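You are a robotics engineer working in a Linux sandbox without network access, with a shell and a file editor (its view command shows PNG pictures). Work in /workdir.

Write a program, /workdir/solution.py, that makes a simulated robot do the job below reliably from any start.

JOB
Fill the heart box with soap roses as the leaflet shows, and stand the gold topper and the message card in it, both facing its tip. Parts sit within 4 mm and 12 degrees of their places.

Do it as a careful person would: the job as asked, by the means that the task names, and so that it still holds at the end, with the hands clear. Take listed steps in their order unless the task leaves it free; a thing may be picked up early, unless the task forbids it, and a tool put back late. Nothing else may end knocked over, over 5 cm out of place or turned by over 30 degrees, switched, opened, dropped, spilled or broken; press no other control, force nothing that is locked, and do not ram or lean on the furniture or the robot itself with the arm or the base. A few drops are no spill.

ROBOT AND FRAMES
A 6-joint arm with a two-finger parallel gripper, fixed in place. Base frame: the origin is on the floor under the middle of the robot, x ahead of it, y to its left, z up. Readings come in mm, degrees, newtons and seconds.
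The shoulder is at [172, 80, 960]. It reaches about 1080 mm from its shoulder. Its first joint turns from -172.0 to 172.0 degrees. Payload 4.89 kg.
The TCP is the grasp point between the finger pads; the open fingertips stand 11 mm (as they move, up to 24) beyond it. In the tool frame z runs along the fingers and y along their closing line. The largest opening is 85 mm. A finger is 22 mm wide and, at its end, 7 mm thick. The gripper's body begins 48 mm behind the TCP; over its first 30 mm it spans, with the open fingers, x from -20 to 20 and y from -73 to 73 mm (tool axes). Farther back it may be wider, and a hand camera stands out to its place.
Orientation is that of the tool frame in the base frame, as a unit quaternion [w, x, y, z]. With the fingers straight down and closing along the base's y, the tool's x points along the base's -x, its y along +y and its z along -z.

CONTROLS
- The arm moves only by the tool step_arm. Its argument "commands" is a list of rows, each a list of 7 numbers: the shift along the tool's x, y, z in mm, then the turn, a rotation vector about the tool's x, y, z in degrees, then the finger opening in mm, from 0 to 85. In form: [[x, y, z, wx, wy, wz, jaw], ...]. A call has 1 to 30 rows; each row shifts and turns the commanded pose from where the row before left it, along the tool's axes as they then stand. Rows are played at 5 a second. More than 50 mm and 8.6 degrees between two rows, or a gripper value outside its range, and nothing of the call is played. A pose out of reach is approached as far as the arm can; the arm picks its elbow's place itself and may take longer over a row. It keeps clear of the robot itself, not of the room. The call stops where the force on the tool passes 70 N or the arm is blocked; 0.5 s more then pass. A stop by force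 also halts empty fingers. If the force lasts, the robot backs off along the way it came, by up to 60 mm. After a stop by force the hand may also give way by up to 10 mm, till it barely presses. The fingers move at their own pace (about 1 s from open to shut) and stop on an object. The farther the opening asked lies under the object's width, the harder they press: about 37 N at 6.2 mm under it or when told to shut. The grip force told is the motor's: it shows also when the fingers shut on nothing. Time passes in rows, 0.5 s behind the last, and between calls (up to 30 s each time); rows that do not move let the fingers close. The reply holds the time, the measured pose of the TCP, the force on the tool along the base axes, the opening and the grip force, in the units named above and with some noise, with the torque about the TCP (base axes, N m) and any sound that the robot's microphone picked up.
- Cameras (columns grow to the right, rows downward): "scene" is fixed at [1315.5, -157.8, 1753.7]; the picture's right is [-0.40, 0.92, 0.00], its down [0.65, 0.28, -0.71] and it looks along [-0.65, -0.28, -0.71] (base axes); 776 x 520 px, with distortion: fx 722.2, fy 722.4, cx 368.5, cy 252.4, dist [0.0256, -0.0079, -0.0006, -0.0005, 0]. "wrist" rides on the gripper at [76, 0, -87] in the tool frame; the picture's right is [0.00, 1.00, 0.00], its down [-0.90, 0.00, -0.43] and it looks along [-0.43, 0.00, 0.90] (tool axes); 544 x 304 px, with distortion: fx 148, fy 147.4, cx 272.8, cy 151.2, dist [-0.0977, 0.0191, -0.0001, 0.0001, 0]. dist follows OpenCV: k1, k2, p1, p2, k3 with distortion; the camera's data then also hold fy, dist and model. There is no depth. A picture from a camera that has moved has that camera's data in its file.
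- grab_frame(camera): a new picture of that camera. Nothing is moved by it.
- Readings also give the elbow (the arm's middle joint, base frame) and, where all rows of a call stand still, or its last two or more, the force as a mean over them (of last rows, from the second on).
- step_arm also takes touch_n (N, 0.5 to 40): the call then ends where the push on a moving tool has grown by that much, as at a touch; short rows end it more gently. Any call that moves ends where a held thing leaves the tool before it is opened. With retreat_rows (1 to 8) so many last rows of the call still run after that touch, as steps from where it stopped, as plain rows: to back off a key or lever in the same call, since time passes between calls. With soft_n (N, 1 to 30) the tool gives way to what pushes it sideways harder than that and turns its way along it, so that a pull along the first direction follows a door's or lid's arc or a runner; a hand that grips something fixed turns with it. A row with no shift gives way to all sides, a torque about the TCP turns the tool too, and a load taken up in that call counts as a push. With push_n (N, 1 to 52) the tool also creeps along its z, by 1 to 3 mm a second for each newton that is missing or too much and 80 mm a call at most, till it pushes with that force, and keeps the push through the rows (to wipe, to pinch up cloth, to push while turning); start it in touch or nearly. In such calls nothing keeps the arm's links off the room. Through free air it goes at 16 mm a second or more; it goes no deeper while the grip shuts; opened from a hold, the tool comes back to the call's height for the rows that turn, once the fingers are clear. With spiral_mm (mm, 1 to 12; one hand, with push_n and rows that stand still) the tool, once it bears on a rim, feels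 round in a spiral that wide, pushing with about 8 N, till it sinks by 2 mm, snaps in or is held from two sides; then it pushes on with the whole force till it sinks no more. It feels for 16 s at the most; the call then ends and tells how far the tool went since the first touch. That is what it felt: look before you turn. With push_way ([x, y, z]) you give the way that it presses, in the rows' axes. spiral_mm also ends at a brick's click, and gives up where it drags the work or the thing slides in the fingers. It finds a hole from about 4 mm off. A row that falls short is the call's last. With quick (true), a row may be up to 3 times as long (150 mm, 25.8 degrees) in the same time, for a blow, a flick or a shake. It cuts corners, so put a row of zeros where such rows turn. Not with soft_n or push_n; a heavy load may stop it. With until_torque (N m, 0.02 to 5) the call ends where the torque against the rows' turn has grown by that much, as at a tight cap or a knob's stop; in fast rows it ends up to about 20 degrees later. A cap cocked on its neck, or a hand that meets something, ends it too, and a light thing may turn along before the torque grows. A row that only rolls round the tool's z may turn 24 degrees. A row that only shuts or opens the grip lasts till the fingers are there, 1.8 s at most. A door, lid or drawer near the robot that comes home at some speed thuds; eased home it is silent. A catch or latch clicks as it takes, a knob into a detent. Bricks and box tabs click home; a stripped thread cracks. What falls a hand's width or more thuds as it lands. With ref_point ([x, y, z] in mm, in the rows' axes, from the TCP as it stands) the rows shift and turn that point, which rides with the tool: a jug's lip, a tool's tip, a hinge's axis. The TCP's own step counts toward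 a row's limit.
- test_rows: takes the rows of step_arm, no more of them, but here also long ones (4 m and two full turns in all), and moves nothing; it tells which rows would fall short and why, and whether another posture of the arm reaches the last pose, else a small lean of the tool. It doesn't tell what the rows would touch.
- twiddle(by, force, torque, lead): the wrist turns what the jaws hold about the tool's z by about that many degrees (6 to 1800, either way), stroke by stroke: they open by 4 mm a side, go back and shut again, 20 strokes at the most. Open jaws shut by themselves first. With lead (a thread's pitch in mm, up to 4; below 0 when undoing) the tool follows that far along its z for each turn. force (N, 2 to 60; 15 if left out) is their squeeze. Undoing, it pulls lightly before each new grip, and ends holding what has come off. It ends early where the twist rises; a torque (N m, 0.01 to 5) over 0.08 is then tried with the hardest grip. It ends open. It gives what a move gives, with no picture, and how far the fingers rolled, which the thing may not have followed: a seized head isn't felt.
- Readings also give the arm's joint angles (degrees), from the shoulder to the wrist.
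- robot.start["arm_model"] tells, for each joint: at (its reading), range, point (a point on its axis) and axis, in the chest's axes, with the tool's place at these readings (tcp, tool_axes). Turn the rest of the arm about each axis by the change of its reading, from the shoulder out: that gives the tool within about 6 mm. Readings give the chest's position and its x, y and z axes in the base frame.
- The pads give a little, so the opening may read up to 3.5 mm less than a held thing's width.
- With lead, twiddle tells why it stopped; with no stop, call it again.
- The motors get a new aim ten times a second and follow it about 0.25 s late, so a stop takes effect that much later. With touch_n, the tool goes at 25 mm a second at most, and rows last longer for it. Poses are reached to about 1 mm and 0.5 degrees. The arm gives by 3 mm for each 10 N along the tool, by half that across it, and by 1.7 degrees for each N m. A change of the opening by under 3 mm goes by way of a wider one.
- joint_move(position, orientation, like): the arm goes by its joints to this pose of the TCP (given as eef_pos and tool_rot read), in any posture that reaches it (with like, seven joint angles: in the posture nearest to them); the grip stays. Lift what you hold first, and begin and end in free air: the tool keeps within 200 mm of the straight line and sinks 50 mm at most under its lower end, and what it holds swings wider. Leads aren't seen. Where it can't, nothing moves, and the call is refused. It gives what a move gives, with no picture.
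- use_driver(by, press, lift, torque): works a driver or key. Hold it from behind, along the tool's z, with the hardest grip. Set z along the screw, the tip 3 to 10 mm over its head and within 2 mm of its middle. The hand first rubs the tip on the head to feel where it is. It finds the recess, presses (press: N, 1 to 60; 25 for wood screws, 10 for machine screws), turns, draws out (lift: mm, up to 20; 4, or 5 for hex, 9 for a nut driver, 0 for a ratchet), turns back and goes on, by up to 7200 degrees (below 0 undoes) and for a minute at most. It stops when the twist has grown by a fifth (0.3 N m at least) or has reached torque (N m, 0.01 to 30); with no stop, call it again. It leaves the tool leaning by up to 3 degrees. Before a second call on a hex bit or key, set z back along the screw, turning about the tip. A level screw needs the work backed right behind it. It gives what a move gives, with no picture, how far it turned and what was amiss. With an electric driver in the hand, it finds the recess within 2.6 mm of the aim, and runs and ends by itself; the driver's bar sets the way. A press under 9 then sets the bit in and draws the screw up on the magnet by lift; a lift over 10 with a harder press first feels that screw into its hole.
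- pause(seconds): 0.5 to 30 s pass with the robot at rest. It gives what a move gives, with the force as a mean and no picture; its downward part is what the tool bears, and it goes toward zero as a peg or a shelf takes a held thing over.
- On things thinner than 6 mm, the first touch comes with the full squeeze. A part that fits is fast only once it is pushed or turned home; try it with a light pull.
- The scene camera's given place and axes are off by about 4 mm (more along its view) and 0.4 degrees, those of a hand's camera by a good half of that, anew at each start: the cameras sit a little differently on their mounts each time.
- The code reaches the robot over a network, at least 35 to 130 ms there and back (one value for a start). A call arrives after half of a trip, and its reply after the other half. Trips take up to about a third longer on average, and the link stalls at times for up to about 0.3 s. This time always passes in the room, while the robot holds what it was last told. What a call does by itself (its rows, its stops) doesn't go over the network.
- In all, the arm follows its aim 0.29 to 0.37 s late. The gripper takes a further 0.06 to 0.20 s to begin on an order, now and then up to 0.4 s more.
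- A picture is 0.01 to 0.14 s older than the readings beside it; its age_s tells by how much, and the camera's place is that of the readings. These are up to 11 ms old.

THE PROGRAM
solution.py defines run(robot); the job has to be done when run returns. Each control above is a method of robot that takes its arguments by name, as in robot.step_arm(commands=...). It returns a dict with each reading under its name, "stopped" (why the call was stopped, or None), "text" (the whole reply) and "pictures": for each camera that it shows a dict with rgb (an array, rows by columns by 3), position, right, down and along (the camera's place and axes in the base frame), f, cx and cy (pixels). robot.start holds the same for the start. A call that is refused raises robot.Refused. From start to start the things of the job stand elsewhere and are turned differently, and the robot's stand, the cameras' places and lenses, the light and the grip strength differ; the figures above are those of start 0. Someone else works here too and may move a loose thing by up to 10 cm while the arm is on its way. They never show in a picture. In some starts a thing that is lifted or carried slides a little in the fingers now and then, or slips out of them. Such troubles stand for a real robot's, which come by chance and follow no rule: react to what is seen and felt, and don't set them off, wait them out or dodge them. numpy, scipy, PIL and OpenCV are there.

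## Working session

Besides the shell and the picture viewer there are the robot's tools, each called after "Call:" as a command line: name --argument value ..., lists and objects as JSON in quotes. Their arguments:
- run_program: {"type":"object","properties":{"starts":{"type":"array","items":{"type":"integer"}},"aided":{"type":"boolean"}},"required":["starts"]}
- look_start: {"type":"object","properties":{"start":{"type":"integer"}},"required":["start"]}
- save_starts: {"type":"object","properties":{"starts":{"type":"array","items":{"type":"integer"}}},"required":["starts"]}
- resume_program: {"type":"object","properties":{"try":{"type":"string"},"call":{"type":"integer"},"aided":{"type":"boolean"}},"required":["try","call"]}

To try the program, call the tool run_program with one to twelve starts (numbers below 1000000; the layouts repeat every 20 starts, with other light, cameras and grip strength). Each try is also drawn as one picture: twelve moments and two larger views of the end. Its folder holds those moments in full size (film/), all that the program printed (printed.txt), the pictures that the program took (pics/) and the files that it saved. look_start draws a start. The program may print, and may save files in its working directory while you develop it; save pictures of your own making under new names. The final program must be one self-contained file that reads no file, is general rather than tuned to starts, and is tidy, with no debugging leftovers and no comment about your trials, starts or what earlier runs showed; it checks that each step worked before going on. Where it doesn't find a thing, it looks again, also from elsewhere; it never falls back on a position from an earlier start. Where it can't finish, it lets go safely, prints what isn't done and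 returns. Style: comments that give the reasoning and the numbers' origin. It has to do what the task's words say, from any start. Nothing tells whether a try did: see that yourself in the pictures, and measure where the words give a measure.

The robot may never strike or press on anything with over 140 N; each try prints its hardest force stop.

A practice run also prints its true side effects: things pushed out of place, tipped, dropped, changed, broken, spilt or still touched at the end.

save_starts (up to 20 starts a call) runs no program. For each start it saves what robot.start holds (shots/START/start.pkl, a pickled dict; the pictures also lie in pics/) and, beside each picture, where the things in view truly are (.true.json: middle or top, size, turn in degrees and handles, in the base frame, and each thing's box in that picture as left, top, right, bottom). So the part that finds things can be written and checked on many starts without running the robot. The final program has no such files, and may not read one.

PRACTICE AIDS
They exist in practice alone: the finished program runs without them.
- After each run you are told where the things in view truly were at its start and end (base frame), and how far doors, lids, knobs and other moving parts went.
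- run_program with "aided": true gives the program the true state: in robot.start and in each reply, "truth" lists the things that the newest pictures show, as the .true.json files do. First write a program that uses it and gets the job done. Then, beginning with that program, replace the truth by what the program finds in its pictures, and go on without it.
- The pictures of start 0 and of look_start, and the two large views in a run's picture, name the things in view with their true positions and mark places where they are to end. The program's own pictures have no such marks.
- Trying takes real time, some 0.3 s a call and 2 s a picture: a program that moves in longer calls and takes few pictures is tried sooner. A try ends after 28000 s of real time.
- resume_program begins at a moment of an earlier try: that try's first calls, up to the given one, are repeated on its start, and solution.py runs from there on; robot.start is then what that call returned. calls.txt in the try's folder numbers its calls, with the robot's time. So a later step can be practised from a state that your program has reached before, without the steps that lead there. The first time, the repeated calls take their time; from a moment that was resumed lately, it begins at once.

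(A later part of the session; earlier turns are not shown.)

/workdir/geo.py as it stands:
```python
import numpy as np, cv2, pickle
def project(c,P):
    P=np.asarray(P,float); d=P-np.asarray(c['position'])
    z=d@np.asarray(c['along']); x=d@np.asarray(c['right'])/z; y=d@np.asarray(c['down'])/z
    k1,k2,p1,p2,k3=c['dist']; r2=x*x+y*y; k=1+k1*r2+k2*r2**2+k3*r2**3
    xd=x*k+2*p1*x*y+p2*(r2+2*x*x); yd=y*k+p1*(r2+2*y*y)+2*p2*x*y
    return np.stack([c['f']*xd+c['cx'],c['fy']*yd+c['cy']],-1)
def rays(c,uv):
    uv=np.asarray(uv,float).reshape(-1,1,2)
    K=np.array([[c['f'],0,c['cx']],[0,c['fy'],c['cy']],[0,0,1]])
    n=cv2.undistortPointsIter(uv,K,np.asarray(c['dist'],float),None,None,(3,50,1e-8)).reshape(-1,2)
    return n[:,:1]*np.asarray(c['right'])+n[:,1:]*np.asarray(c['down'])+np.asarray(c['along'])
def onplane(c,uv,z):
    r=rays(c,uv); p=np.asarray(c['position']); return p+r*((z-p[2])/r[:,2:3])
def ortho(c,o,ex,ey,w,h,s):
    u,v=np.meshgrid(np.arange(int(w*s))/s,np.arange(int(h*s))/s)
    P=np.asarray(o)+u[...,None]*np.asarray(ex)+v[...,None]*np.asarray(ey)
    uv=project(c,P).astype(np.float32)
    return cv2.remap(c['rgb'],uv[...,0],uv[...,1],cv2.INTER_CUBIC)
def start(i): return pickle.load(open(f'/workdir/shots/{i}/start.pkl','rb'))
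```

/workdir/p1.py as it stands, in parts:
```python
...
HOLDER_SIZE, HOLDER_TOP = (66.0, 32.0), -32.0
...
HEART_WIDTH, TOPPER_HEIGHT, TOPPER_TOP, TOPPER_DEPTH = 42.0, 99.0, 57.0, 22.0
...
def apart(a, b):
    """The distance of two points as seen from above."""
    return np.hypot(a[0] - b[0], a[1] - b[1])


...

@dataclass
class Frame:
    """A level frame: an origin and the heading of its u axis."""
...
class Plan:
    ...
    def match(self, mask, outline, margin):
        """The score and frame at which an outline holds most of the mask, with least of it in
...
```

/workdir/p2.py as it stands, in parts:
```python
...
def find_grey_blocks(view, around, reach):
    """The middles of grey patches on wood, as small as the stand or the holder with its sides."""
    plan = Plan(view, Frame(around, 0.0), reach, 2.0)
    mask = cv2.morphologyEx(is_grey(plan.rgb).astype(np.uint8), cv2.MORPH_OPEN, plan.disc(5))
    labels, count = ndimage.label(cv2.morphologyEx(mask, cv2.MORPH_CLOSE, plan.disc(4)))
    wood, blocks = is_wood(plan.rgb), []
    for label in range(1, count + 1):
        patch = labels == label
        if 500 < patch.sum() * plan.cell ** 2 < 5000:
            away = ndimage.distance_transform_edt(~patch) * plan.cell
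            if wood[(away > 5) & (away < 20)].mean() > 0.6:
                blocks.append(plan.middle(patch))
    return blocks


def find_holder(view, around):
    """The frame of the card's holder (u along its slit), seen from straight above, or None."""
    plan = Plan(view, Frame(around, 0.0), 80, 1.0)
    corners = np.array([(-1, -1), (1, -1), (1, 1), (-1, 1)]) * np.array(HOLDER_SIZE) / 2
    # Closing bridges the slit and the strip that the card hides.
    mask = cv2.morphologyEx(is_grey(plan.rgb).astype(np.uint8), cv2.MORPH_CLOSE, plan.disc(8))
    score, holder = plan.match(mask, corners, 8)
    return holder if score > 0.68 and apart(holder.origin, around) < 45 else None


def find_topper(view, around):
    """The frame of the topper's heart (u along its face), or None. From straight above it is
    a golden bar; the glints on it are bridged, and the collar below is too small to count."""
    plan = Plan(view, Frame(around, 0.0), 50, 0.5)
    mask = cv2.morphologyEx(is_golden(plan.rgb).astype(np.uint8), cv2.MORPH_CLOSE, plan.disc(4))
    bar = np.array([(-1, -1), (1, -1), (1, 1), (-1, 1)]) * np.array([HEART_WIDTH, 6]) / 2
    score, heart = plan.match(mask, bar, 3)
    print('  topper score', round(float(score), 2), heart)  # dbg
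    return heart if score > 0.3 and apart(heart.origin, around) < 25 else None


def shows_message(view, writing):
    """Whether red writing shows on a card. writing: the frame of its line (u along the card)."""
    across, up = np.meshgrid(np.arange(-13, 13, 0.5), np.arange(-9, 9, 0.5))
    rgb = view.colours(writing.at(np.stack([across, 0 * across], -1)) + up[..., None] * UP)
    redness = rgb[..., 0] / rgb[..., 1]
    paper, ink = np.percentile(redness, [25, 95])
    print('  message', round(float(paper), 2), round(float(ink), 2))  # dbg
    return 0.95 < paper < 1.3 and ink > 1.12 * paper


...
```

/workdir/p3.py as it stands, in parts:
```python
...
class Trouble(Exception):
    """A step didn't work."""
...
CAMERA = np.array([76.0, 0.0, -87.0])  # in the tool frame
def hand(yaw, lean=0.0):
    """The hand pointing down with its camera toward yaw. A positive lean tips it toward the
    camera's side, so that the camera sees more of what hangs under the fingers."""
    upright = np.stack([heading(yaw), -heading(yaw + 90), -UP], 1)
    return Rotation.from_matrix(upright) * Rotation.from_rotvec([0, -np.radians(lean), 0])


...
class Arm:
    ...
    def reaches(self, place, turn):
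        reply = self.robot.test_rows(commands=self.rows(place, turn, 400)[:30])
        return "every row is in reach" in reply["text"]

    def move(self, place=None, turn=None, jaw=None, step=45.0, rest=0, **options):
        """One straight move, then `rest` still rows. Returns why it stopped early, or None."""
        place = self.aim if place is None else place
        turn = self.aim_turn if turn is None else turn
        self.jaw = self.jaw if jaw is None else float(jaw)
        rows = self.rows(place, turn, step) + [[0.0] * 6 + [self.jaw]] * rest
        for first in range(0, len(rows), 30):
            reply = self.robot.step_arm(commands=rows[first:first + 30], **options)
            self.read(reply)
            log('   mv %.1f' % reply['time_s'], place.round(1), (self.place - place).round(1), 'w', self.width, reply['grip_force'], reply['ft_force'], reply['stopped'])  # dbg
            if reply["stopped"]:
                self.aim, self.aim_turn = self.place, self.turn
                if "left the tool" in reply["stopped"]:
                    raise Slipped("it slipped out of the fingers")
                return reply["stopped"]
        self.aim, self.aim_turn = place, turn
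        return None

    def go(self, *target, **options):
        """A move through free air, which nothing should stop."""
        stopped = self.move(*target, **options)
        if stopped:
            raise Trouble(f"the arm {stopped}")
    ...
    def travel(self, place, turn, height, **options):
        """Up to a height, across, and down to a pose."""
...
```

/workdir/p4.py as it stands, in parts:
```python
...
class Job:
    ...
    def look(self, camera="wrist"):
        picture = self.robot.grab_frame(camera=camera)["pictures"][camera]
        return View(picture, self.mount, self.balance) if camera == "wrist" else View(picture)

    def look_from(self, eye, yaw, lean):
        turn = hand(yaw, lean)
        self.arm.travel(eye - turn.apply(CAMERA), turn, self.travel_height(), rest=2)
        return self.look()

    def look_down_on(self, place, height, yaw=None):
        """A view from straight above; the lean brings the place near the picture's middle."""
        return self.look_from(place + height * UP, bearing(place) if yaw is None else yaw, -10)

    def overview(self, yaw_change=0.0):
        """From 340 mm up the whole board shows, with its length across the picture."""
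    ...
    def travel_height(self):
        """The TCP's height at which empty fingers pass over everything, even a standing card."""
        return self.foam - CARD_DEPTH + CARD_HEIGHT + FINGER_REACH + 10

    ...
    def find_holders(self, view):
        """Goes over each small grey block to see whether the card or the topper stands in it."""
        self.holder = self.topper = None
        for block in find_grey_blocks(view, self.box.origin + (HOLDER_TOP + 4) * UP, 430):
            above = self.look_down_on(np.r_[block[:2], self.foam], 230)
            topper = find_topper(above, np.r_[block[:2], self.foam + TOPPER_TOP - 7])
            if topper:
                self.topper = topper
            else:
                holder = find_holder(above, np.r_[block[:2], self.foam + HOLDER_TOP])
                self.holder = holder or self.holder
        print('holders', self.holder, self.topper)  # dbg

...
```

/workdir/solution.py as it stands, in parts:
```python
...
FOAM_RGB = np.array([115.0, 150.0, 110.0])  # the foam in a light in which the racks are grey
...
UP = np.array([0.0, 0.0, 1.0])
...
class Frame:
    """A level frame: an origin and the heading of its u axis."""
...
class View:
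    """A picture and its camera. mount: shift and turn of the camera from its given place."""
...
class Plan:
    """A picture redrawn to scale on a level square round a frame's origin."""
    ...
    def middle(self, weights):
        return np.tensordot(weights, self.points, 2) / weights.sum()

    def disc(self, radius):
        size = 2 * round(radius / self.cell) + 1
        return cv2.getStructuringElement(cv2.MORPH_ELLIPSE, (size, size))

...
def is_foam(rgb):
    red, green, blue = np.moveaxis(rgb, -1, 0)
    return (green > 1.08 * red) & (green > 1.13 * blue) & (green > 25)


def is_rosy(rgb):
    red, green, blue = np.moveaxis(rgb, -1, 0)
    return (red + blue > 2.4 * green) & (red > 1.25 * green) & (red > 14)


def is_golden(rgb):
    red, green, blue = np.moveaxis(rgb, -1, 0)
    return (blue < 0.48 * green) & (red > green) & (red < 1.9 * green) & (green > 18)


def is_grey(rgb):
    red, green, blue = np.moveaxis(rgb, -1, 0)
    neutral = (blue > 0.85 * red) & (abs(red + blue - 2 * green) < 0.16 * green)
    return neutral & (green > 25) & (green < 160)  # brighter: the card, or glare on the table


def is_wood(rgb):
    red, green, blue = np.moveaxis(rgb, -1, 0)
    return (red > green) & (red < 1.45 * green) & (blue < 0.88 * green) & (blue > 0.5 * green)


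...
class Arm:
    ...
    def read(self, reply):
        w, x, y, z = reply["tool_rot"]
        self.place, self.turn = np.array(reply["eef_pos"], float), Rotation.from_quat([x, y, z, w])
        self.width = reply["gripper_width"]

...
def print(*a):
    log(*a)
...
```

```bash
            except Trouble as why:
                print('TROUBLE', name, why, job.arm.place)
                job.arm.go(jaw=46); job.arm.rise(job.arm.aim[2] + 60); job.look()
                view = job.overview()
                job.take_stock(view)
                if name in ('card', 'topper'):
                    job.find_holders(view)
                    if not (job.holder if name == 'card' else job.topper): break
    job.overview()
    dbg_end()  # dbg
E
cat > dbg.py <<'E'
import builtins as _b
_LOG = open('log.txt', 'w'); _CROPS = []
np.set_printoptions(precision=2, suppress=True, linewidth=200, legacy='1.25')
def log(*a): _LOG.write(' '.join(map(str, a)) + '\n'); _LOG.flush()
def print(*a):
    log(*a)
    if not str(a[0]).startswith(('  ', 'calib', 'holders', 'stock')): _b.print(*a)
def dbg_crop(view, a, b):
    x, y = int(a[0]) - 24, int(a[1]) - 24
    im = cv2.resize(np.ascontiguousarray(view.picture['rgb'][y:y + 48, x:x + 48, ::-1]), None, fx=4, fy=4, interpolation=cv2.INTER_CUBIC)
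    for p, c in ((a, (255, 0, 0)), (b, (0, 255, 255))): cv2.circle(im, tuple(np.round((p - (x, y) + .5) * 4 - .5).astype(int).tolist()), 1, c, -1)
    _CROPS.append(im); ims = _CROPS + [im * 0] * (-len(_CROPS) % 10)
    cv2.imwrite('ends.png', np.vstack([np.hstack(ims[k:k + 10]) for k in range(0, len(ims), 10)]))
def dbg_end(): pass
E
cat > build.py <<'E'
import sys,re
s=''.join(open(f'/workdir/p{i}.py').read() for i in (1,2,3,4))
if len(sys.argv)>1 and sys.argv[1]=='final': s=''.join(l for l in s.splitlines(True) if not l.rstrip().endswith('# dbg'))
else: s+='\n'+open('/workdir/dbg.py').read()
if len(sys.argv)>2: s+='\n'+open(sys.argv[2]).read()
open('/workdir/solution.py','w').write(s)
E
python3 build.py; cat > t.py <<'E'
exec(open('solution.py').read()); print=_b.print
import pickle,time
M=pickle.load(open('M.pkl','rb'))
for s in [1,8,9,14,17,26]:
    m,o,y=M[s]; box=Frame(o,y)
    L=lambda n:pickle.load(open(f'runs/009_start{s}/{n}.pkl','rb'))
    p=Plan(View(L('o0'),m),box,60,2); bal=FOAM_RGB/np.median(p.rgb.reshape(-1,3),0)
    V=lambda n:View(L(n),m,bal)
    print(s,'blocks',[b[:2] for b in find_grey_blocks(V('o0'),o-28*UP,430)])
    for n,c in ('t0',[735,-380]),('rB',[285,-380]):
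        print('   ',n,find_holder(V(n),np.r_[c,o[2]+HOLDER_TOP]),find_topper(V(n),np.r_[c,o[2]+50]) is not None)
    shows_message(V('k0'),Frame(np.array([285,-380,852.]),0)); shows_message(V('k0'),Frame(np.array([285,-380,822.]),0))
    print(find_slot(V('c2'),Frame(box.at(SLOT_MIDDLE),y)))
E
python3 t.py
```

```text
1 blocks [array([ 927.27, -849.74]), array([ 295.27, -385.32]), array([ 733.26, -378.64])]
  topper score 0.4 Frame(origin=array([ 742.  , -427.  ,  843.84]), yaw=-181.0)
    t0 None False
  topper score 0.0 Frame(origin=array([ 235.  , -430.  ,  843.84]), yaw=-186.0)
    rB Frame(origin=array([ 283.  , -379.  ,  761.84]), yaw=-180.0) False
  message 1.05 1.35
  message 1.04 1.05
  slot [-20.5  20.5] -0.03 -0.06 0.57
Frame(origin=array([ 510.26, -567.46,  793.84]), yaw=-0.06993141683143728)
8 blocks [array([ 926.26, -854.71]), array([ 732.84, -381.39]), array([ 296.87, -386.45])]
  topper score 0.36 Frame(origin=array([ 758.  , -427.  ,  844.43]), yaw=-178.0)
    t0 None False
  topper score 0.0 Frame(origin=array([ 235.  , -430.  ,  844.43]), yaw=-186.0)
    rB Frame(origin=array([ 283.  , -381.  ,  762.43]), yaw=-180.0) False
  message 1.03 1.48
  message 1.02 1.03
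  slot [-20.5  21.5] 0.11 -0.08 0.67
Frame(origin=array([ 510.07, -568.7 ,  794.43]), yaw=-0.3620989679061533)
9 blocks [array([  94.32, -831.95]), array([ 299.05, -386.58]), array([ 731.1 , -379.14]), array([ 360.05, -270.03])]
  topper score 0.43 Frame(origin=array([ 742.  , -427.  ,  844.24]), yaw=-181.0)
    t0 None False
  topper score 0.0 Frame(origin=array([ 235.  , -430.  ,  844.24]), yaw=-186.0)
    rB Frame(origin=array([ 282.  , -379.  ,  762.24]), yaw=-180.0) False
  message 1.05 1.46
  message 1.03 1.04
  slot [-20.6  20.5] 0.1 0.06 0.66
Frame(origin=array([ 509.27, -567.84,  794.24]), yaw=0.17600863882812853)
14 blocks [array([ 295.91, -387.86]), array([ 731.87, -379.97])]
  topper score 0.37 Frame(origin=array([ 742.  , -427.5 ,  844.19]), yaw=-182.0)
    t0 None False
  topper score 0.0 Frame(origin=array([ 235.  , -430.  ,  844.19]), yaw=-186.0)
    rB Frame(origin=array([ 283.  , -381.  ,  762.19]), yaw=-180.0) False
  message 1.06 1.38
  message 1.04 1.05
  slot [-21.   20.5] -0.05 -0.22 0.62
Frame(origin=array([ 510.04, -568.92,  794.19]), yaw=-0.03366739486687706)
17 blocks [array([ 926.29, -855.5 ]), array([ 295.69, -716.3 ]), array([ 731.15, -379.82]), array([ 302.5 , -384.06]), array([ 362.29, -270.19])]
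  topper score 0.41 Frame(origin=array([ 745.  , -427.  ,  843.98]), yaw=-181.0)
    t0 None False
  topper score 0.0 Frame(origin=array([ 235.  , -430.  ,  843.98]), yaw=-186.0)
    rB Frame(origin=array([ 284.  , -379.  ,  761.98]), yaw=-180.0) False
  message 1.06 1.34
  message 1.05 1.06
  slot [-21.  21.] 0.03 0.08 0.47
Frame(origin=array([ 510.17, -567.64,  793.98]), yaw=0.021761292055224243)
26 blocks [array([ 917.46, -862.17]), array([ 732.89, -380.39]), array([ 297.26, -385.44])]
  topper score 0.42 Frame(origin=array([ 743.  , -427.  ,  844.29]), yaw=-181.0)
    t0 None False
  topper score 0.0 Frame(origin=array([ 235.  , -430.  ,  844.29]), yaw=-186.0)
    rB Frame(origin=array([ 283.  , -380.  ,  762.29]), yaw=-180.0) False
  message 1.05 1.42
  message 1.04 1.05
  slot [-20.8  20.5] 0.07 -0.11 0.6
Frame(origin=array([ 509.51, -567.63,  794.29]), yaw=-0.39036545704605613)
```

```bash
cd /workdir && cat > t.py <<'E'
exec(open('solution.py').read()); print=_b.print
import pickle,time
M=pickle.load(open('M.pkl','rb')); A=[];B=[]
for s in [1,8,9,14,17,26]:
    m,o,y=M[s]; box=Frame(o,y)
    L=lambda n:pickle.load(open(f'runs/009_start{s}/{n}.pkl','rb'))
    p=Plan(View(L('o0'),m),box,60,2); bal=FOAM_RGB/np.median(p.rgb.reshape(-1,3),0)
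    V=lambda n:View(L(n),m,bal)
    plan = Plan(V('o0'), Frame(o-28*UP, 0.0), 430, 2.0)
    mask = cv2.morphologyEx(is_grey(plan.rgb).astype(np.uint8), cv2.MORPH_OPEN, plan.disc(5))
    labels, count = ndimage.label(cv2.morphologyEx(mask, cv2.MORPH_CLOSE, plan.disc(4)))
    wood = is_wood(plan.rgb)
    for label in range(1, count + 1):
        patch = labels == label
        if 500 < patch.sum() * plan.cell ** 2 < 5000:
            away = ndimage.distance_transform_edt(~patch) * plan.cell
            w=wood[(away > 5) & (away < 20)].mean()
            if w>.5: print(s,plan.middle(patch)[:2].round(),patch.sum()*4,round(w,2),np.median(plan.rgb[patch],0).round(),np.median(plan.rgb[(away > 5) & (away < 20)],0).round())
    p=Plan(V('t0'),Frame(np.r_[735,-380,o[2]+50],0),32,.25); im=p.rgb.clip(0,255).astype(np.uint8); A.append(im[::-1].copy()); im[is_golden(p.rgb)]=(0,0,255); B.append(im[::-1])
cv2.imwrite('v/a.png',np.vstack([np.hstack(A),np.hstack(B)])[:,:,::-1])
E
python3 t.py
```

```text
1 [ 927. -850.] 1084 0.72 [31. 31. 29.] [22. 21. 17.]
1 [ 295. -385.] 1532 0.92 [130. 132. 127.] [158. 132.  98.]
1 [ 733. -379.] 1944 0.97 [121. 123. 119.] [124. 104.  76.]
8 [ 926. -855.] 1328 0.69 [34. 34. 32.] [21. 20. 17.]
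8 [ 733. -381.] 2020 0.96 [119. 123. 116.] [123. 103.  75.]
8 [ 297. -386.] 1748 0.97 [134. 137. 131.] [155. 134.  97.]
9 [ 921. -868.] 2032 0.57 [31. 32. 29.] [19. 18. 16.]
9 [  94. -832.] 1328 0.72 [34. 34. 31.] [20. 18. 14.]
9 [ 299. -387.] 1276 0.8 [133. 133. 129.] [153. 130.  98.]
9 [ 731. -379.] 1904 0.96 [115. 116. 114.] [118.  98.  69.]
9 [ 360. -270.] 3304 0.6 [78. 79. 77.] [197. 194. 157.]
14 [ 296. -388.] 1908 0.98 [120. 121. 117.] [154. 128.  93.]
14 [ 732. -380.] 1892 0.96 [126. 127. 123.] [135. 113.  84.]
17 [ 926. -856.] 716 0.81 [28. 28. 25.] [18. 16. 14.]
17 [ 296. -716.] 3236 0.92 [75. 75. 71.] [41. 36. 30.]
17 [ 731. -380.] 1796 0.97 [112. 112. 110.] [115.  94.  66.]
17 [ 302. -384.] 1144 0.76 [138. 139. 135.] [160. 135. 102.]
17 [ 362. -270.] 3264 0.64 [68. 69. 67.] [165. 164. 138.]
26 [ 917. -862.] 3040 0.7 [37. 36. 34.] [19. 18. 14.]
26 [ 733. -380.] 1972 0.96 [125. 126. 122.] [132. 109.  80.]
26 [ 297. -385.] 1776 0.87 [125. 125. 122.] [154. 128.  95.]
```

View /workdir/v/a.png

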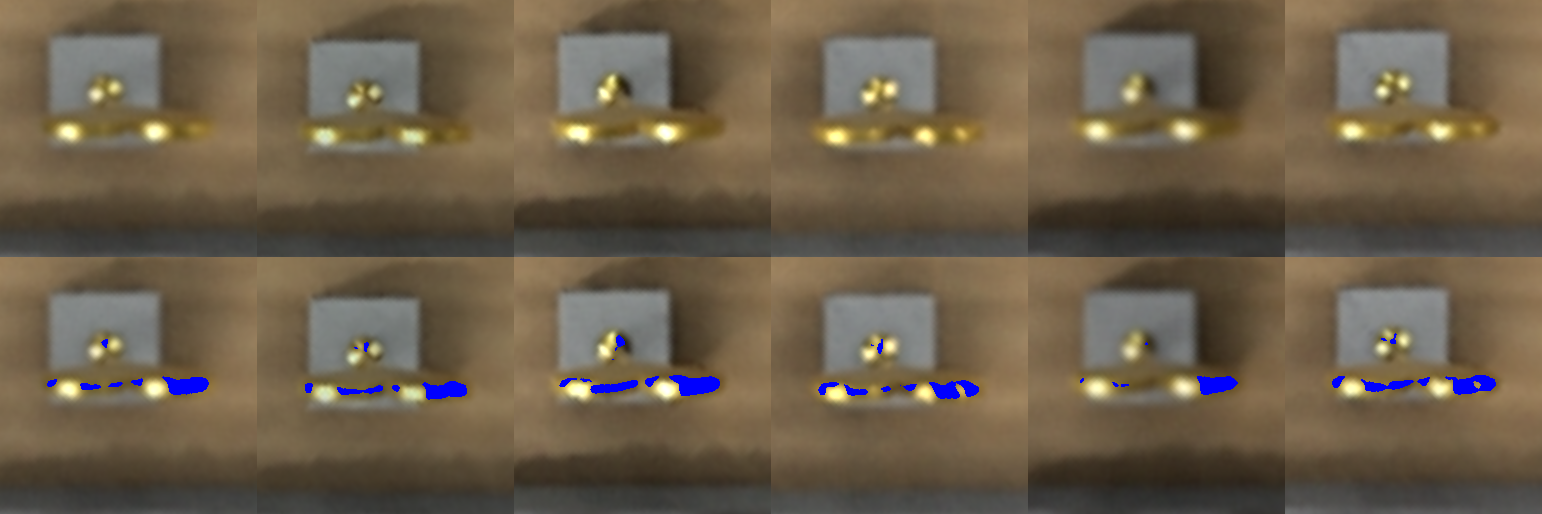

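```bash
cd /workdir && cut -c1-170 runs/009_start1/log.txt | head -30; python3 -c "
import pickle
for n in 'o0 rA t0 rB k0 k1'.split():
    c=pickle.load(open(f'runs/009_start1/{n}.pkl','rb')); print(n,c['position'],c['along'],c['tcp'][0])"
```

```text
go t=3.2 [ 510. -450. 1020.] err [ 0.8 -0.7 -0.6] [0.04 0.11 0.23] w 85.2 0.0 F [0.3, -0.1, 0.0] [0.01, 0.0, -0.01] None []
go t=5.5 [ 507.9 -544.7 1035.1] err [-0.72 -0.2   0.08] [ 0.07 -0.01  0.21] w 85.2 0.0 F [-0.4, -0.5, 0.0] [0.03, -0.01, 0.0] None []
go t=9.1 [ 569.7 -487.1 1035.1] err [-0.3  -0.02 -0.92] [-0.06  0.21 -0.06] w 85.2 0.0 F [0.5, 0.2, 0.7] [0.03, 0.04, 0.02] None []
go t=10.9 [ 524.1 -467.9  927. ] err [ 0.35  0.6  -3.6 ] [ 0.01 -0.11 -0.14] w 85.2 0.1 F [-0.6, 0.2, 0.0] [0.02, -0.03, -0.02] None []
go t=13.7 [ 489.  -469.   908.2] err [-0.5   0.49 -0.44] [-0.14 -0.18 -0.19] w 85.2 0.1 F [0.7, 0.3, -0.6] [-0.03, -0.03, 0.01] None []
go t=15.9 [ 538.4 -515.5  916.3] err [-0.71 -0.23 -2.25] [ 0.12 -0.2  -0.08] w 85.2 0.1 F [0.0, -0.3, -0.3] [-0.02, 0.01, 0.02] None []
go t=18.7 [ 507.8 -497.7  927. ] err [ 0.62 -0.32 -0.9 ] [-0.02 -0.16  0.07] w 85.2 0.1 F [-0.6, 0.2, 0.5] [-0.01, 0.01, -0.01] None []
go t=21.2 [ 812.4 -563.   916.7] err [-58.41  14.5    0.79] [ -1.01  -0.7  -12.94] w 85.2 0.1 F [0.4, -0.6, -0.2] [0.0, 0.0, 0.01] None []
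go t=23.3 [ 794.  -414.1  906.7] err [-24.6   15.06  -4.81] [ -1.08  -0.49 -13.05] w 85.2 0.0 F [-0.1, 0.0, 0.6] [0.01, 0.03, 0.02] None []
go t=26.9 [ 286.4 -585.6  916.7] err [-51.01 135.1   -6.31] [ -1.31  -0.76 -13.07] w 85.2 0.1 F [-0.7, -0.6, 0.4] [-0.02, -0.01, 0.0] None []
go t=28.9 [ 319.1 -439.   916.7] err [-19.06 121.2   -9.41] [ -1.43  -0.65 -12.91] w 85.2 0.1 F [0.5, 0.2, -0.3] [0.02, 0.01, 0.02] None []
go t=31.1 [ 285. -360.  905.] err [  0.6 127.1  -9.6] [ -1.32  -0.8  -12.97] w 85.2 0.0 F [0.8, -0.1, 0.7] [0.01, -0.05, 0.02] None []
o0 [ 509.1 -484.9 1134. ] [-0.0091 -0.2661 -0.9639] [ 507.2 -544.9 1035.2]
rA [ 709.6 -494.1 1009.6] [ 0.2337 -0.286  -0.9293] [ 754.  -548.5  917.5]
t0 [ 719.5 -350.2  994.2] [ 0.2619 -0.2579 -0.9301] [ 769.4 -399.   901.9]
rB [ 225.5 -380.3 1001.8] [ 0.0566 -0.3697 -0.9274] [ 235.4 -450.5  910.4]
k0 [ 279.9 -250.   998.9] [ 0.1084 -0.3567 -0.9279] [ 300.  -317.8  907.3]
k1 [ 308.  -132.4  949.4] [-0.1529 -0.7107 -0.6868] [ 285.6 -232.9  895.4]
```

```bash
cd /workdir && python3 - <<'E'
def sub(f,a,b):
    s=open(f).read(); assert s.count(a)==1,(f,a,s.count(a)); open(f,'w').write(s.replace(a,b))
sub('p2.py','''            if wood[(away > 5) & (away < 20)].mean() > 0.6:
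                blocks.append(plan.middle(patch))
    return blocks
''','''            # The blocks read about 120; stray patches on the fingers or the floor, under 80.
            if wood[(away > 5) & (away < 20)].mean() > 0.55 and np.median(plan.rgb[patch]) > 88:
                blocks.append(plan.middle(patch))
    return sorted(blocks, key=lambda block: apart(block, around))
''')
s=open('p2.py').read(); a=s.index('def find_topper'); b=s.index('def shows_message')
s=s[:a]+'''def find_topper(view, around):
    """The frame of the topper's heart (u along its face), or None. From above it is a bar that
    is yellower than the board, glints and all."""
    plan = Plan(view, Frame(around, 0.0), 36, 0.5)
    yellow = plan.rgb[..., 1] - plan.rgb[..., 2]
    gold = np.clip(yellow / np.percentile(yellow, 65) - 1.15, 0, 0.3) / 0.3
    score, heart = plan.match(gold * (np.linalg.norm(plan.uv, axis=-1) < 36),
                              rectangle(HEART_WIDTH, 5), 4)
    print('  topper score', round(float(score), 2), heart)  # dbg
    return heart if score > 0.4 and apart(heart.origin, around) < 18 else None


'''+s[b:]
s=s.replace('''    corners = np.array([(-1, -1), (1, -1), (1, 1), (-1, 1)]) * np.array(HOLDER_SIZE) / 2
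''','').replace("plan.match(mask, corners, 8)","plan.match(mask, rectangle(*HOLDER_SIZE), 8)\n    print('  holder score', round(float(score), 2), holder)  # dbg")
open('p2.py','w').write(s)
sub('p1.py','''@dataclass
class Frame:''','''def rectangle(length, width):
    return np.array([(-1, -1), (1, -1), (1, 1), (-1, 1)]) * (length / 2, width / 2)


@dataclass
class Frame:''')
sub('p3.py','''                return reply["stopped"]
        self.aim, self.aim_turn = place, turn
''','''                return reply["stopped"]
        # A row out of reach ends a call without a stop. Otherwise the arm is within 5 mm.
        if np.linalg.norm(self.place - place) > 9 or (self.turn.inv() * turn).magnitude() > 0.04:
            log(reply['text'])  # dbg
            self.aim, self.aim_turn = self.place, self.turn
            return "fell short"
        self.aim, self.aim_turn = place, turn
''')
sub('p4.py','''    def look_from(self, eye, yaw, lean):
        turn = hand(yaw, lean)
        self.arm.travel(eye - turn.apply(CAMERA), turn, self.travel_height(), rest=2)
        return self.look()
''','''    def look_from(self, eye, yaw, lean):
        """A picture with the camera at eye; the hand leans further where the arm's reach asks."""
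        for more in (0, 12, 24):
            turn = hand(yaw, lean + more)
            place = eye - turn.apply(CAMERA)
            if self.arm.reaches(place, turn):
                self.arm.travel(place, turn, self.travel_height(), rest=2)
                return self.look()
        raise Trouble("a place to look from is out of reach")
''')
sub('p4.py','''            above = self.look_down_on(np.r_[block[:2], self.foam], 230)
            topper = find_topper(above, np.r_[block[:2], self.foam + TOPPER_TOP - 7])
            if topper:
                self.topper = topper
            else:
                holder = find_holder(above, np.r_[block[:2], self.foam + HOLDER_TOP])
                self.holder = holder or self.holder
''','''            if self.holder and self.topper:
                break
            above = self.look_down_on(np.r_[block[:2], self.foam], 230)
            holder = find_holder(above, np.r_[block[:2], self.foam + HOLDER_TOP])
            if holder:
                self.holder = holder
            else:
                heart = find_topper(above, np.r_[block[:2], self.foam + TOPPER_TOP - 7])
                self.topper = heart or self.topper
''')
E
python3 build.py; cat > t.py <<'E'
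exec(open('solution.py').read()); print=_b.print
import pickle,time
M=pickle.load(open('M.pkl','rb'))
for s in [1,8,9,14,17,26]:
    m,o,y=M[s]; box=Frame(o,y)
    L=lambda n:pickle.load(open(f'runs/009_start{s}/{n}.pkl','rb'))
    p=Plan(View(L('o0'),m),box,60,2); bal=FOAM_RGB/np.median(p.rgb.reshape(-1,3),0)
    V=lambda n:View(L(n),m,bal)
    print(s,'blocks',[b[:2] for b in find_grey_blocks(V('o0'),o-28*UP,430)])
    find_topper(V('t0'),np.r_[732,-380,o[2]+50])
E
python3 t.py
```

```text
1 blocks [array([ 295.27, -385.32]), array([ 733.26, -378.64])]
  topper score 0.68 Frame(origin=array([ 736.  , -380.  ,  843.84]), yaw=-180.0)
8 blocks [array([ 296.87, -386.45]), array([ 732.84, -381.39])]
  topper score 0.72 Frame(origin=array([ 735.  , -381.5 ,  844.43]), yaw=-182.0)
9 blocks [array([ 299.05, -386.58]), array([ 731.1 , -379.14])]
  topper score 0.7 Frame(origin=array([ 733.5 , -380.  ,  844.24]), yaw=-180.0)
14 blocks [array([ 295.91, -387.86]), array([ 731.87, -379.97])]
  topper score 0.67 Frame(origin=array([ 735.  , -381.  ,  844.19]), yaw=-180.0)
17 blocks [array([ 302.5 , -384.06]), array([ 731.15, -379.82])]
  topper score 0.66 Frame(origin=array([ 734.5 , -379.5 ,  843.98]), yaw=-180.0)
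26 blocks [array([ 297.26, -385.44]), array([ 732.89, -380.39])]
  topper score 0.63 Frame(origin=array([ 734.5 , -379.5 ,  844.29]), yaw=-180.0)
```

Call:
run_program --starts '[2]'

```text
start 2: the program crashed; ended at 105 s after 77 calls; force stops 0; side effects: none; picture: runs/011_start2/film.png
truly, at the start (base frame, mm): red soap rose middle [700.0, -580.0, 776.0], turned 180.0 degrees; red soap rose middle [816.0, -580.0, 776.0], turned 180.0 degrees; red soap rose middle [758.0, -522.0, 776.0], turned 180.0 degrees; pink soap rose middle [758.0, -580.0, 776.0], turned 180.0 degrees; red soap rose middle [700.0, -464.0, 776.0], turned 180.0 degrees; pink soap rose middle [816.0, -522.0, 776.0], turned 180.0 degrees; red soap rose middle [816.0, -464.0, 776.0], turned 180.0 degrees; red soap rose middle [262.0, -580.0, 776.0], turned 180.0 degrees; pink soap rose middle [320.0, -580.0, 776.0], turned 180.0 degrees; white soap rose middle [700.0, -522.0, 776.0], turned 180.0 degrees; pink soap rose middle [262.0, -522.0, 776.0], turned 180.0 degrees; red soap rose middle [204.0, -580.0, 776.0], turned 180.0 degrees; red soap rose middle [204.0, -522.0, 776.0], turned 180.0 degrees; pink soap rose middle [262.0, -464.0, 776.0], turned 180.0 degrees; red soap rose middle [320.0, -464.0, 776.0], turned 180.0 degrees; red soap rose middle [204.0, -464.0, 776.0], turned 180.0 degrees
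truly, at the end (base frame, mm): red soap rose middle [700.0, -580.0, 776.0], turned -180.0 degrees; red soap rose middle [816.0, -580.0, 776.0], turned -180.0 degrees; red soap rose middle [758.0, -522.0, 776.0], turned -180.0 degrees; pink soap rose middle [758.0, -580.0, 776.0], turned -180.0 degrees; red soap rose middle [700.0, -464.0, 776.0], turned -180.0 degrees; pink soap rose middle [816.0, -522.0, 776.0], turned -180.0 degrees; red soap rose middle [816.0, -464.0, 776.0], turned -180.0 degrees; red soap rose middle [262.0, -580.0, 776.0], turned -180.0 degrees; pink soap rose middle [320.0, -580.0, 776.0], turned -180.0 degrees; white soap rose middle [524.0, -497.0, 805.0], turned -141.0 degrees; pink soap rose middle [262.0, -522.0, 776.0], turned -180.0 degrees; red soap rose middle [204.0, -580.0, 776.0], turned -180.0 degrees; red soap rose middle [204.0, -522.0, 776.0], turned -180.0 degrees; pink soap rose middle [262.0, -464.0, 776.0], turned -180.0 degrees; red soap rose middle [320.0, -464.0, 776.0], turned -180.0 degrees; red soap rose middle [204.0, -464.0, 776.0], turned -180.0 degrees
TROUBLE white rose the arm fell short [ 526.8 -501.5  837.6]
Traceback (most recent call last):
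  File "solution.py", line 1064, in run
    step()
    ~~~~^^
  File "solution.py", line 1060, in <lambda>
    steps = [(f"{c} rose", lambda c=c, h=h: job.plant_rose(c, h)) for c, h in LEAFLET] + [("card", job.stand_card), ("topper", job.stand_topper)]
                                            ~~~~~~~~~~~~~~^^^^^^
  File "solution.py", line 984, in plant_rose
    sunk = self.seat(f"{colour}{hole}", held, turn, STEM_LENGTH, 0.6, aim, ring)
  File "solution.py", line 895, in seat
    sunk = self.push_in(held, target, self.upright(held, turn), depth, tolerance)
  File "solution.py", line 878, in push_in
    arm.settle(held.foot, over, tolerance)
    ~~~~~~~~~~^^^^^^^^^^^^^^^^^^^^^^^^^^^^
  File "solution.py", line 563, in settle
    self.go(self.aim + error * 0.85, rest=1, **options)
    ~~~~~~~^^^^^^^^^^^^^^^^^^^^^^^^^^^^^^^^^^^^^^^^^^^^
  File "solution.py", line 537, in go
    raise Trouble(f"the arm {stopped}")
<run_path>.Trouble: the arm fell short

During handling of the above exception, another exception occurred:

Traceback (most recent call last):
  File "solution.py", line 1068, in run
    job.arm.go(jaw=46); job.arm.rise(job.arm.aim[2] + 60); job.look()
                        ~~~~~~~~~~~~^^^^^^^^^^^^^^^^^^^^^
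  File "solution.py", line 541, in rise
    self.go(np.r_[self.aim[:2], z], **options)
    ~~~~~~~^^^^^^^^^^^^^^^^^^^^^^^^^^^^^^^^^^^
  File "solution.py", line 537, in go
    raise Trouble(f"the arm {stopped}")
<run_path>.Trouble: the arm fell short
```

```bash
cd /workdir && wc -l solution.py p?.py; cut -c1-200 runs/011_start2/log.txt | grep -v "^\(tool_rot\|ft_force\|torque\|grip\|chest\|elbow\|eef\|time_s\)" | tail -75
```

```text
  1090 solution.py
   281 p1.py
   165 p2.py
   158 p3.py
   471 p4.py
  2165 total
   mv 30.4 [ 777.5 -417.3  924.7] [0.9 0.5 2.1] w 85.1 0.0 [0.3, 0.5, 0.5] None
  holder score 0.56 Frame(origin=array([ 777.32, -451.38,  761.54]), yaw=-186.0)
  topper score 0.63 Frame(origin=array([ 734.32, -380.88,  843.54]), yaw=-178.0)
holders None Frame(origin=array([ 734.32, -380.88,  843.54]), yaw=-178.0)
   mv 34.3 [ 539.7 -537.3 1034.7] [-1.1  1.9  2.6] w 85.1 0.0 [-0.2, -0.1, 0.1] None
stock pppprrrrrrrrrwwyy
   mv 39.1 [ 308.6 -445.3  924.7] [-1.6 -0.4  1.5] w 85.1 0.2 [0.6, 0.1, 0.7] None
  holder score 0.58 Frame(origin=array([ 284.54, -384.49,  761.54]), yaw=-174.0)
  topper score 0.09 Frame(origin=array([ 279.04, -357.99,  843.54]), yaw=-169.0)
   mv 44.2 [ 777.4 -417.1  924.7] [0.1 0.5 0.1] w 85.1 0.1 [-0.7, -0.1, -0.7] None
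  holder score 0.56 Frame(origin=array([ 777.23, -452.19,  761.54]), yaw=-186.0)
  topper score 0.65 Frame(origin=array([ 734.73, -381.19,  843.54]), yaw=-178.0)
holders None Frame(origin=array([ 734.73, -381.19,  843.54]), yaw=-178.0)
   mv 48.4 [ 489.5 -541.9 1034.7] [-0.1 -0.4 -0.5] w 85.1 0.2 [0.8, 0.4, -0.8] None
stock pppprrrrrrrrrrwwyy
   mv 52.8 [ 308.5 -445.7  924.7] [ 0.3 -2.1 -1.9] w 85.1 0.2 [-0.8, -0.1, 0.6] None
  holder score 0.58 Frame(origin=array([ 312.48, -452.89,  761.54]), yaw=-174.0)
  topper score 0.09 Frame(origin=array([ 280.48, -358.39,  843.54]), yaw=-165.0)
   mv 57.7 [ 777.7 -417.4  924.7] [-0.7  1.1  0. ] w 85.1 0.0 [0.4, 0.3, -0.2] None
  holder score 0.57 Frame(origin=array([ 777.5 , -451.47,  761.54]), yaw=-186.0)
  topper score 0.72 Frame(origin=array([ 734.5 , -380.97,  843.54]), yaw=-178.0)
holders None Frame(origin=array([ 734.5 , -380.97,  843.54]), yaw=-178.0)
pick white [ 700. -521.  801.] 135.26820422986455 8.0
   mv 60.9 [ 700.2 -521.5  886.5] [ 0.8 -1.3  0.3] w 85.1 0.1 [0.3, -0.7, 0.7] None
   mv 62.0 [ 700.2 -521.5  875.5] [ 0.9 -1.1  0.8] w 46.1 0.0 [-0.3, 0.6, -0.6] None
  white [ 699.67 -522.61  800.54] 0.094004154
   mv 63.5 [ 697.9 -520.8  830.5] [ 0.9 -0.4  1.1] w 46.1 0.0 [-0.5, 0.9, 0.5] None
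   mv 64.6 [ 697.1 -520.5  829.6] [ 0.5 -0.6  1.1] w 46.1 0.1 [-0.6, -0.1, 0.5] None
   mv 66.7 [ 697.1 -520.5  799.6] [0.9 0.2 0.4] w 46.1 0.0 [-0.5, -1.0, -0.6] None
   mv 68.3 [ 697.1 -520.5  799.6] [0.8 0.2 0.5] w 35.3 21.1 [0.5, -0.4, 0.0] None
   mv 69.6 [ 697.1 -520.5  829.6] [-0.5 -0.7 -0. ] w 35.3 22.0 [-0.2, 0.7, 0.0] None
   mv 70.7 [ 697.1 -520.5  877.1] [ 0.3 -0.6 -0. ] w 35.3 21.3 [0.3, 0.3, -0.2] None
   mv 72.8 [ 494.9 -471.1  877.1] [ 0.8  2.  -0.4] w 35.3 21.8 [-0.3, -0.4, 0.2] None
  moved? 0.782 0.771 Frame(origin=array([ 512.64, -485.72,  793.54]), yaw=1.0)
  end [-2.73 -7.73] 0.37
  foot moved [10.35 -2.83 -4.21]
  hole [ 509.91 -486.41  793.54] [-0.03 -0.19 -0.  ] 11
   mv 74.8 [ 509.2 -485.1  877.5] [ 0.2  0.6 -0.6] w 35.3 21.7 [0.2, -0.9, -0.4] None
   mv 76.7 [ 509.2 -485.1  851.1] [ 0.4  0.6 -0.9] w 35.3 21.8 [0.2, -0.4, -0.1] None
   mv 77.8 [ 509.  -485.7  846.8] [ 0.5  0.1 -0.7] w 35.3 21.6 [0.3, 0.6, 0.2] None
  aimed [ 0.2  -0.43  0.98]
   mv 79.7 [ 509.  -485.7  837.8] [0.6 1.1 2.9] w 35.3 21.3 [-0.5, 0.0, 1.0] stopped in row 6: the force on the tool changed by as much as was asked; the commanded pose now lies on the row's line, as 
  sunk 0.4 [ 0.3  0.6 -0.4]
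   mv 80.7 [ 509.6 -484.6  845.7] [-1.   0.2 -0.2] w 35.3 21.9 [-0.9, -0.4, -0.7] None
   mv 82.0 [ 509.6 -484.6  874.9] [-0.2 -0.1  0.8] w 35.3 22.3 [-0.9, -0.3, 0.4] None
   mv 83.6 [ 504.9 -477.3  874.9] [-1.1 -0.3  0.6] w 35.3 21.4 [0.1, 0.4, -0.1] None
  moved? 0.799 0.796 Frame(origin=array([ 512.94, -486.22,  793.54]), yaw=1.0)
  end [ 0.34 -8.06] 0.32
  foot moved [ 12.86   0.15 -12.33]
  hole [ 509.76 -485.74  793.54] [-0.03  0.11 -0.  ] 13
   mv 85.7 [ 521.9 -495.2  879.5] [-0.5 -0.3  0.7] w 35.3 21.5 [-0.2, -0.4, -0.9] None
   mv 88.0 [ 521.9 -495.2  844.9] [-0.5  0.1  0.2] w 35.3 21.5 [0.4, 0.0, -0.2] None
   mv 89.1 [ 522.2 -495.2  839.7] [-0.7 -0.1  0.9] w 35.3 21.4 [0.5, 0.6, 1.6] None
   mv 90.2 [ 522.4 -494.9  838.3] [-0.5 -0.4  2.1] w 35.3 21.9 [-1.8, 0.3, 4.5] None
  aimed [ 0.08 -0.28  1.44]
   mv 91.4 [ 522.4 -494.9  829.3] [-0.7 -0.3 11.3] w 35.3 21.8 [-0.1, 0.0, 0.6] stopped in row 3: the force on the tool changed by as much as was asked; the commanded pose now lies on the row's line, 
  sunk -5.6 [-0.1 -0.1  5.6]
   mv 92.5 [ 521.7 -495.2  845.6] [-0.1  0.4 -0.6] w 35.3 21.7 [0.2, 0.7, -0.6] None
   mv 93.6 [ 521.7 -495.2  865.8] [-0.3 -0.8 -0.2] w 35.3 21.4 [-0.3, 0.6, 0.4] None
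   mv 95.1 [ 515.5 -487.8  865.8] [-0.2 -0.4 -0. ] w 35.3 21.6 [0.0, -0.6, -0.5] None
  moved? 0.818 0.81 Frame(origin=array([ 512.79, -485.85,  793.54]), yaw=1.0)
  end [-0.49 -6.49] 0.24
  foot moved [ 4.   -0.16 -8.5 ]
  hole [ 509.77 -486.04  793.54] [-0.04 -0.02 -0.  ] 14
   mv 97.5 [ 529.5 -500.2  871.2] [ 1.4 -0.6  0.1] w 35.3 21.8 [0.1, 0.0, 0.8] None
   mv 99.8 [ 529.5 -500.2  838.9] [0.8 0.2 1.9] w 35.3 21.9 [-0.1, 0.2, 0.1] stopped in row 6: the force on the tool changed by as much as was asked; the commanded pose now lies on the row's line, as 
   mv 100.9 [ 529.5 -500.2  834.1] [0.6 0.2 6.2] w 35.3 21.6 [-0.8, 1.3, 11.5] None
   mv 101.9 [ 528.7 -500.2  828. ] [-1.9 -1.3  9.6] w 35.3 21.5 [-5.7, -0.1, 19.8] None
joint angles: [-61.0, 32.5, 0.0, 108.7, 165.9, 82.4, -14.4]
joints allow a turn about the tool's z of: [190.0, -160.0]
TROUBLE white rose the arm fell short [ 526.8 -501.5  837.6]
   mv 104.1 [ 526.8 -501.5  837.6] [-0.2  0.4  0.4] w 46.3 0.0 [0.2, 0.2, 0.1] None
   mv 105.2 [ 526.8 -501.5  897.6] [  2.    0.9 -11.4] w 45.7 0.1 [1.1, -0.1, -0.1] None
joint angles: [-60.9, 27.3, 0.0, 106.7, 158.0, 82.3, -14.2]
joints allow a turn about the tool's z of: [190.0, -160.0]
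```

View /workdir/runs/011_start2/ends.png

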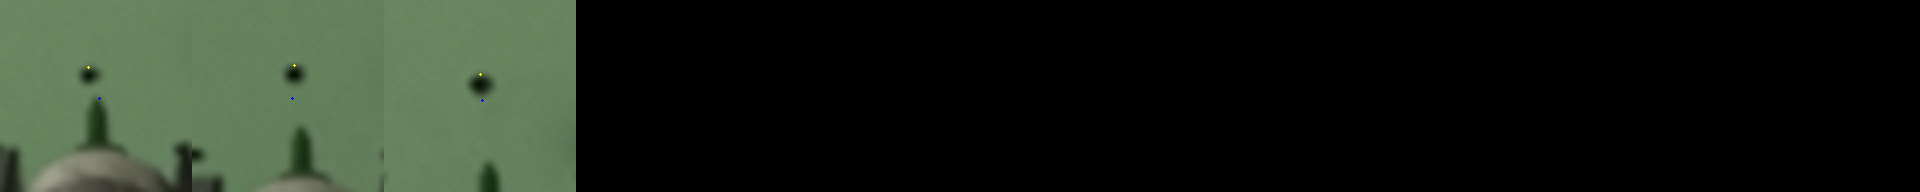

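```bash
cd /workdir && cat >> geo.py <<'E'
import json
def pic(path):
    c=json.load(open(path[:-4]+'.json')); c['rgb']=cv2.imread(path)[:,:,::-1].copy(); return c
E
ls runs/011_start2/pics | grep png | tr '\n' ' '; head -30 runs/011_start2/log.txt | grep -v mv; cat > t.py <<'E'
exec(open('solution.py').read()); print=_b.print
import geo,glob,re
F=sorted(glob.glob('runs/011_start2/pics/*wrist.png')); P=[geo.pic(f) for f in F]
log_=open('runs/011_start2/log.txt').read(); l=[x for x in log_.splitlines() if x.startswith('calib')][0]; n=list(map(float,re.findall(r'-?\d+\.?\d*',l))); m=np.array(n[:6]); box=Frame(np.array(n[6:9]),n[9])
p=Plan(View(P[1],m),box,60,2); bal=FOAM_RGB/np.median(p.rgb.reshape(-1,3),0); print(bal)
def masks(p):
    im=p.rgb.clip(0,255).astype(np.uint8); a=im.copy(); im[is_grey(p.rgb)]=(0,0,255); im[is_rosy(p.rgb)]=(255,0,0); im[is_golden(p.rgb)]=(255,255,0); im[is_foam(p.rgb)]=(0,255,0); return np.vstack([a[::-1],im[::-1]])
V=lambda i:View(P[i],m,bal)
A=[masks(Plan(V(6),Frame(np.array([x,-522,794.]),0),120,.6)) for x in (262,758)]+[masks(Plan(V(7),Frame(np.array([285,-380,762.]),0),60,.3))]
cv2.imwrite('v/a.png',np.hstack(A)[:,:,::-1])
E
python3 t.py
```

```text
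000_scene.png 000_wrist.png 003_wrist.png 007_wrist.png 010_wrist.png 014_wrist.png 017_wrist.png 021_wrist.png 024_wrist.png 028_wrist.png 032_wrist.png 035_wrist.png 039_wrist.png 043_wrist.png 046_wrist.png 050_wrist.png 055_wrist.png 065_wrist.png 075_wrist.png 086_wrist.png calib [-3.01 -0.49  1.57 -0.03  0.43 -0.08] [ 509.6 -485.7  793.5] 0.27 0.062
stock ppppprrrrrrrrrrwyy
  holder score 0.57 Frame(origin=array([ 312.48, -451.88,  761.54]), yaw=-174.0)
  topper score 0.08 Frame(origin=array([ 277.98, -357.38,  843.54]), yaw=-169.0)
  holder score 0.56 Frame(origin=array([ 777.32, -451.38,  761.54]), yaw=-186.0)
  topper score 0.63 Frame(origin=array([ 734.32, -380.88,  843.54]), yaw=-178.0)
holders None Frame(origin=array([ 734.32, -380.88,  843.54]), yaw=-178.0)
stock pppprrrrrrrrrwwyy
  holder score 0.58 Frame(origin=array([ 284.54, -384.49,  761.54]), yaw=-174.0)
  topper score 0.09 Frame(origin=array([ 279.04, -357.99,  843.54]), yaw=-169.0)
  holder score 0.56 Frame(origin=array([ 777.23, -452.19,  761.54]), yaw=-186.0)
  topper score 0.65 Frame(origin=array([ 734.73, -381.19,  843.54]), yaw=-178.0)
holders None Frame(origin=array([ 734.73, -381.19,  843.54]), yaw=-178.0)
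stock pppprrrrrrrrrrwwyy
  holder score 0.58 Frame(origin=array([ 312.48, -452.89,  761.54]), yaw=-174.0)
  topper score 0.09 Frame(origin=array([ 280.48, -358.39,  843.54]), yaw=-165.0)
[1.1  1.11 1.14]
```

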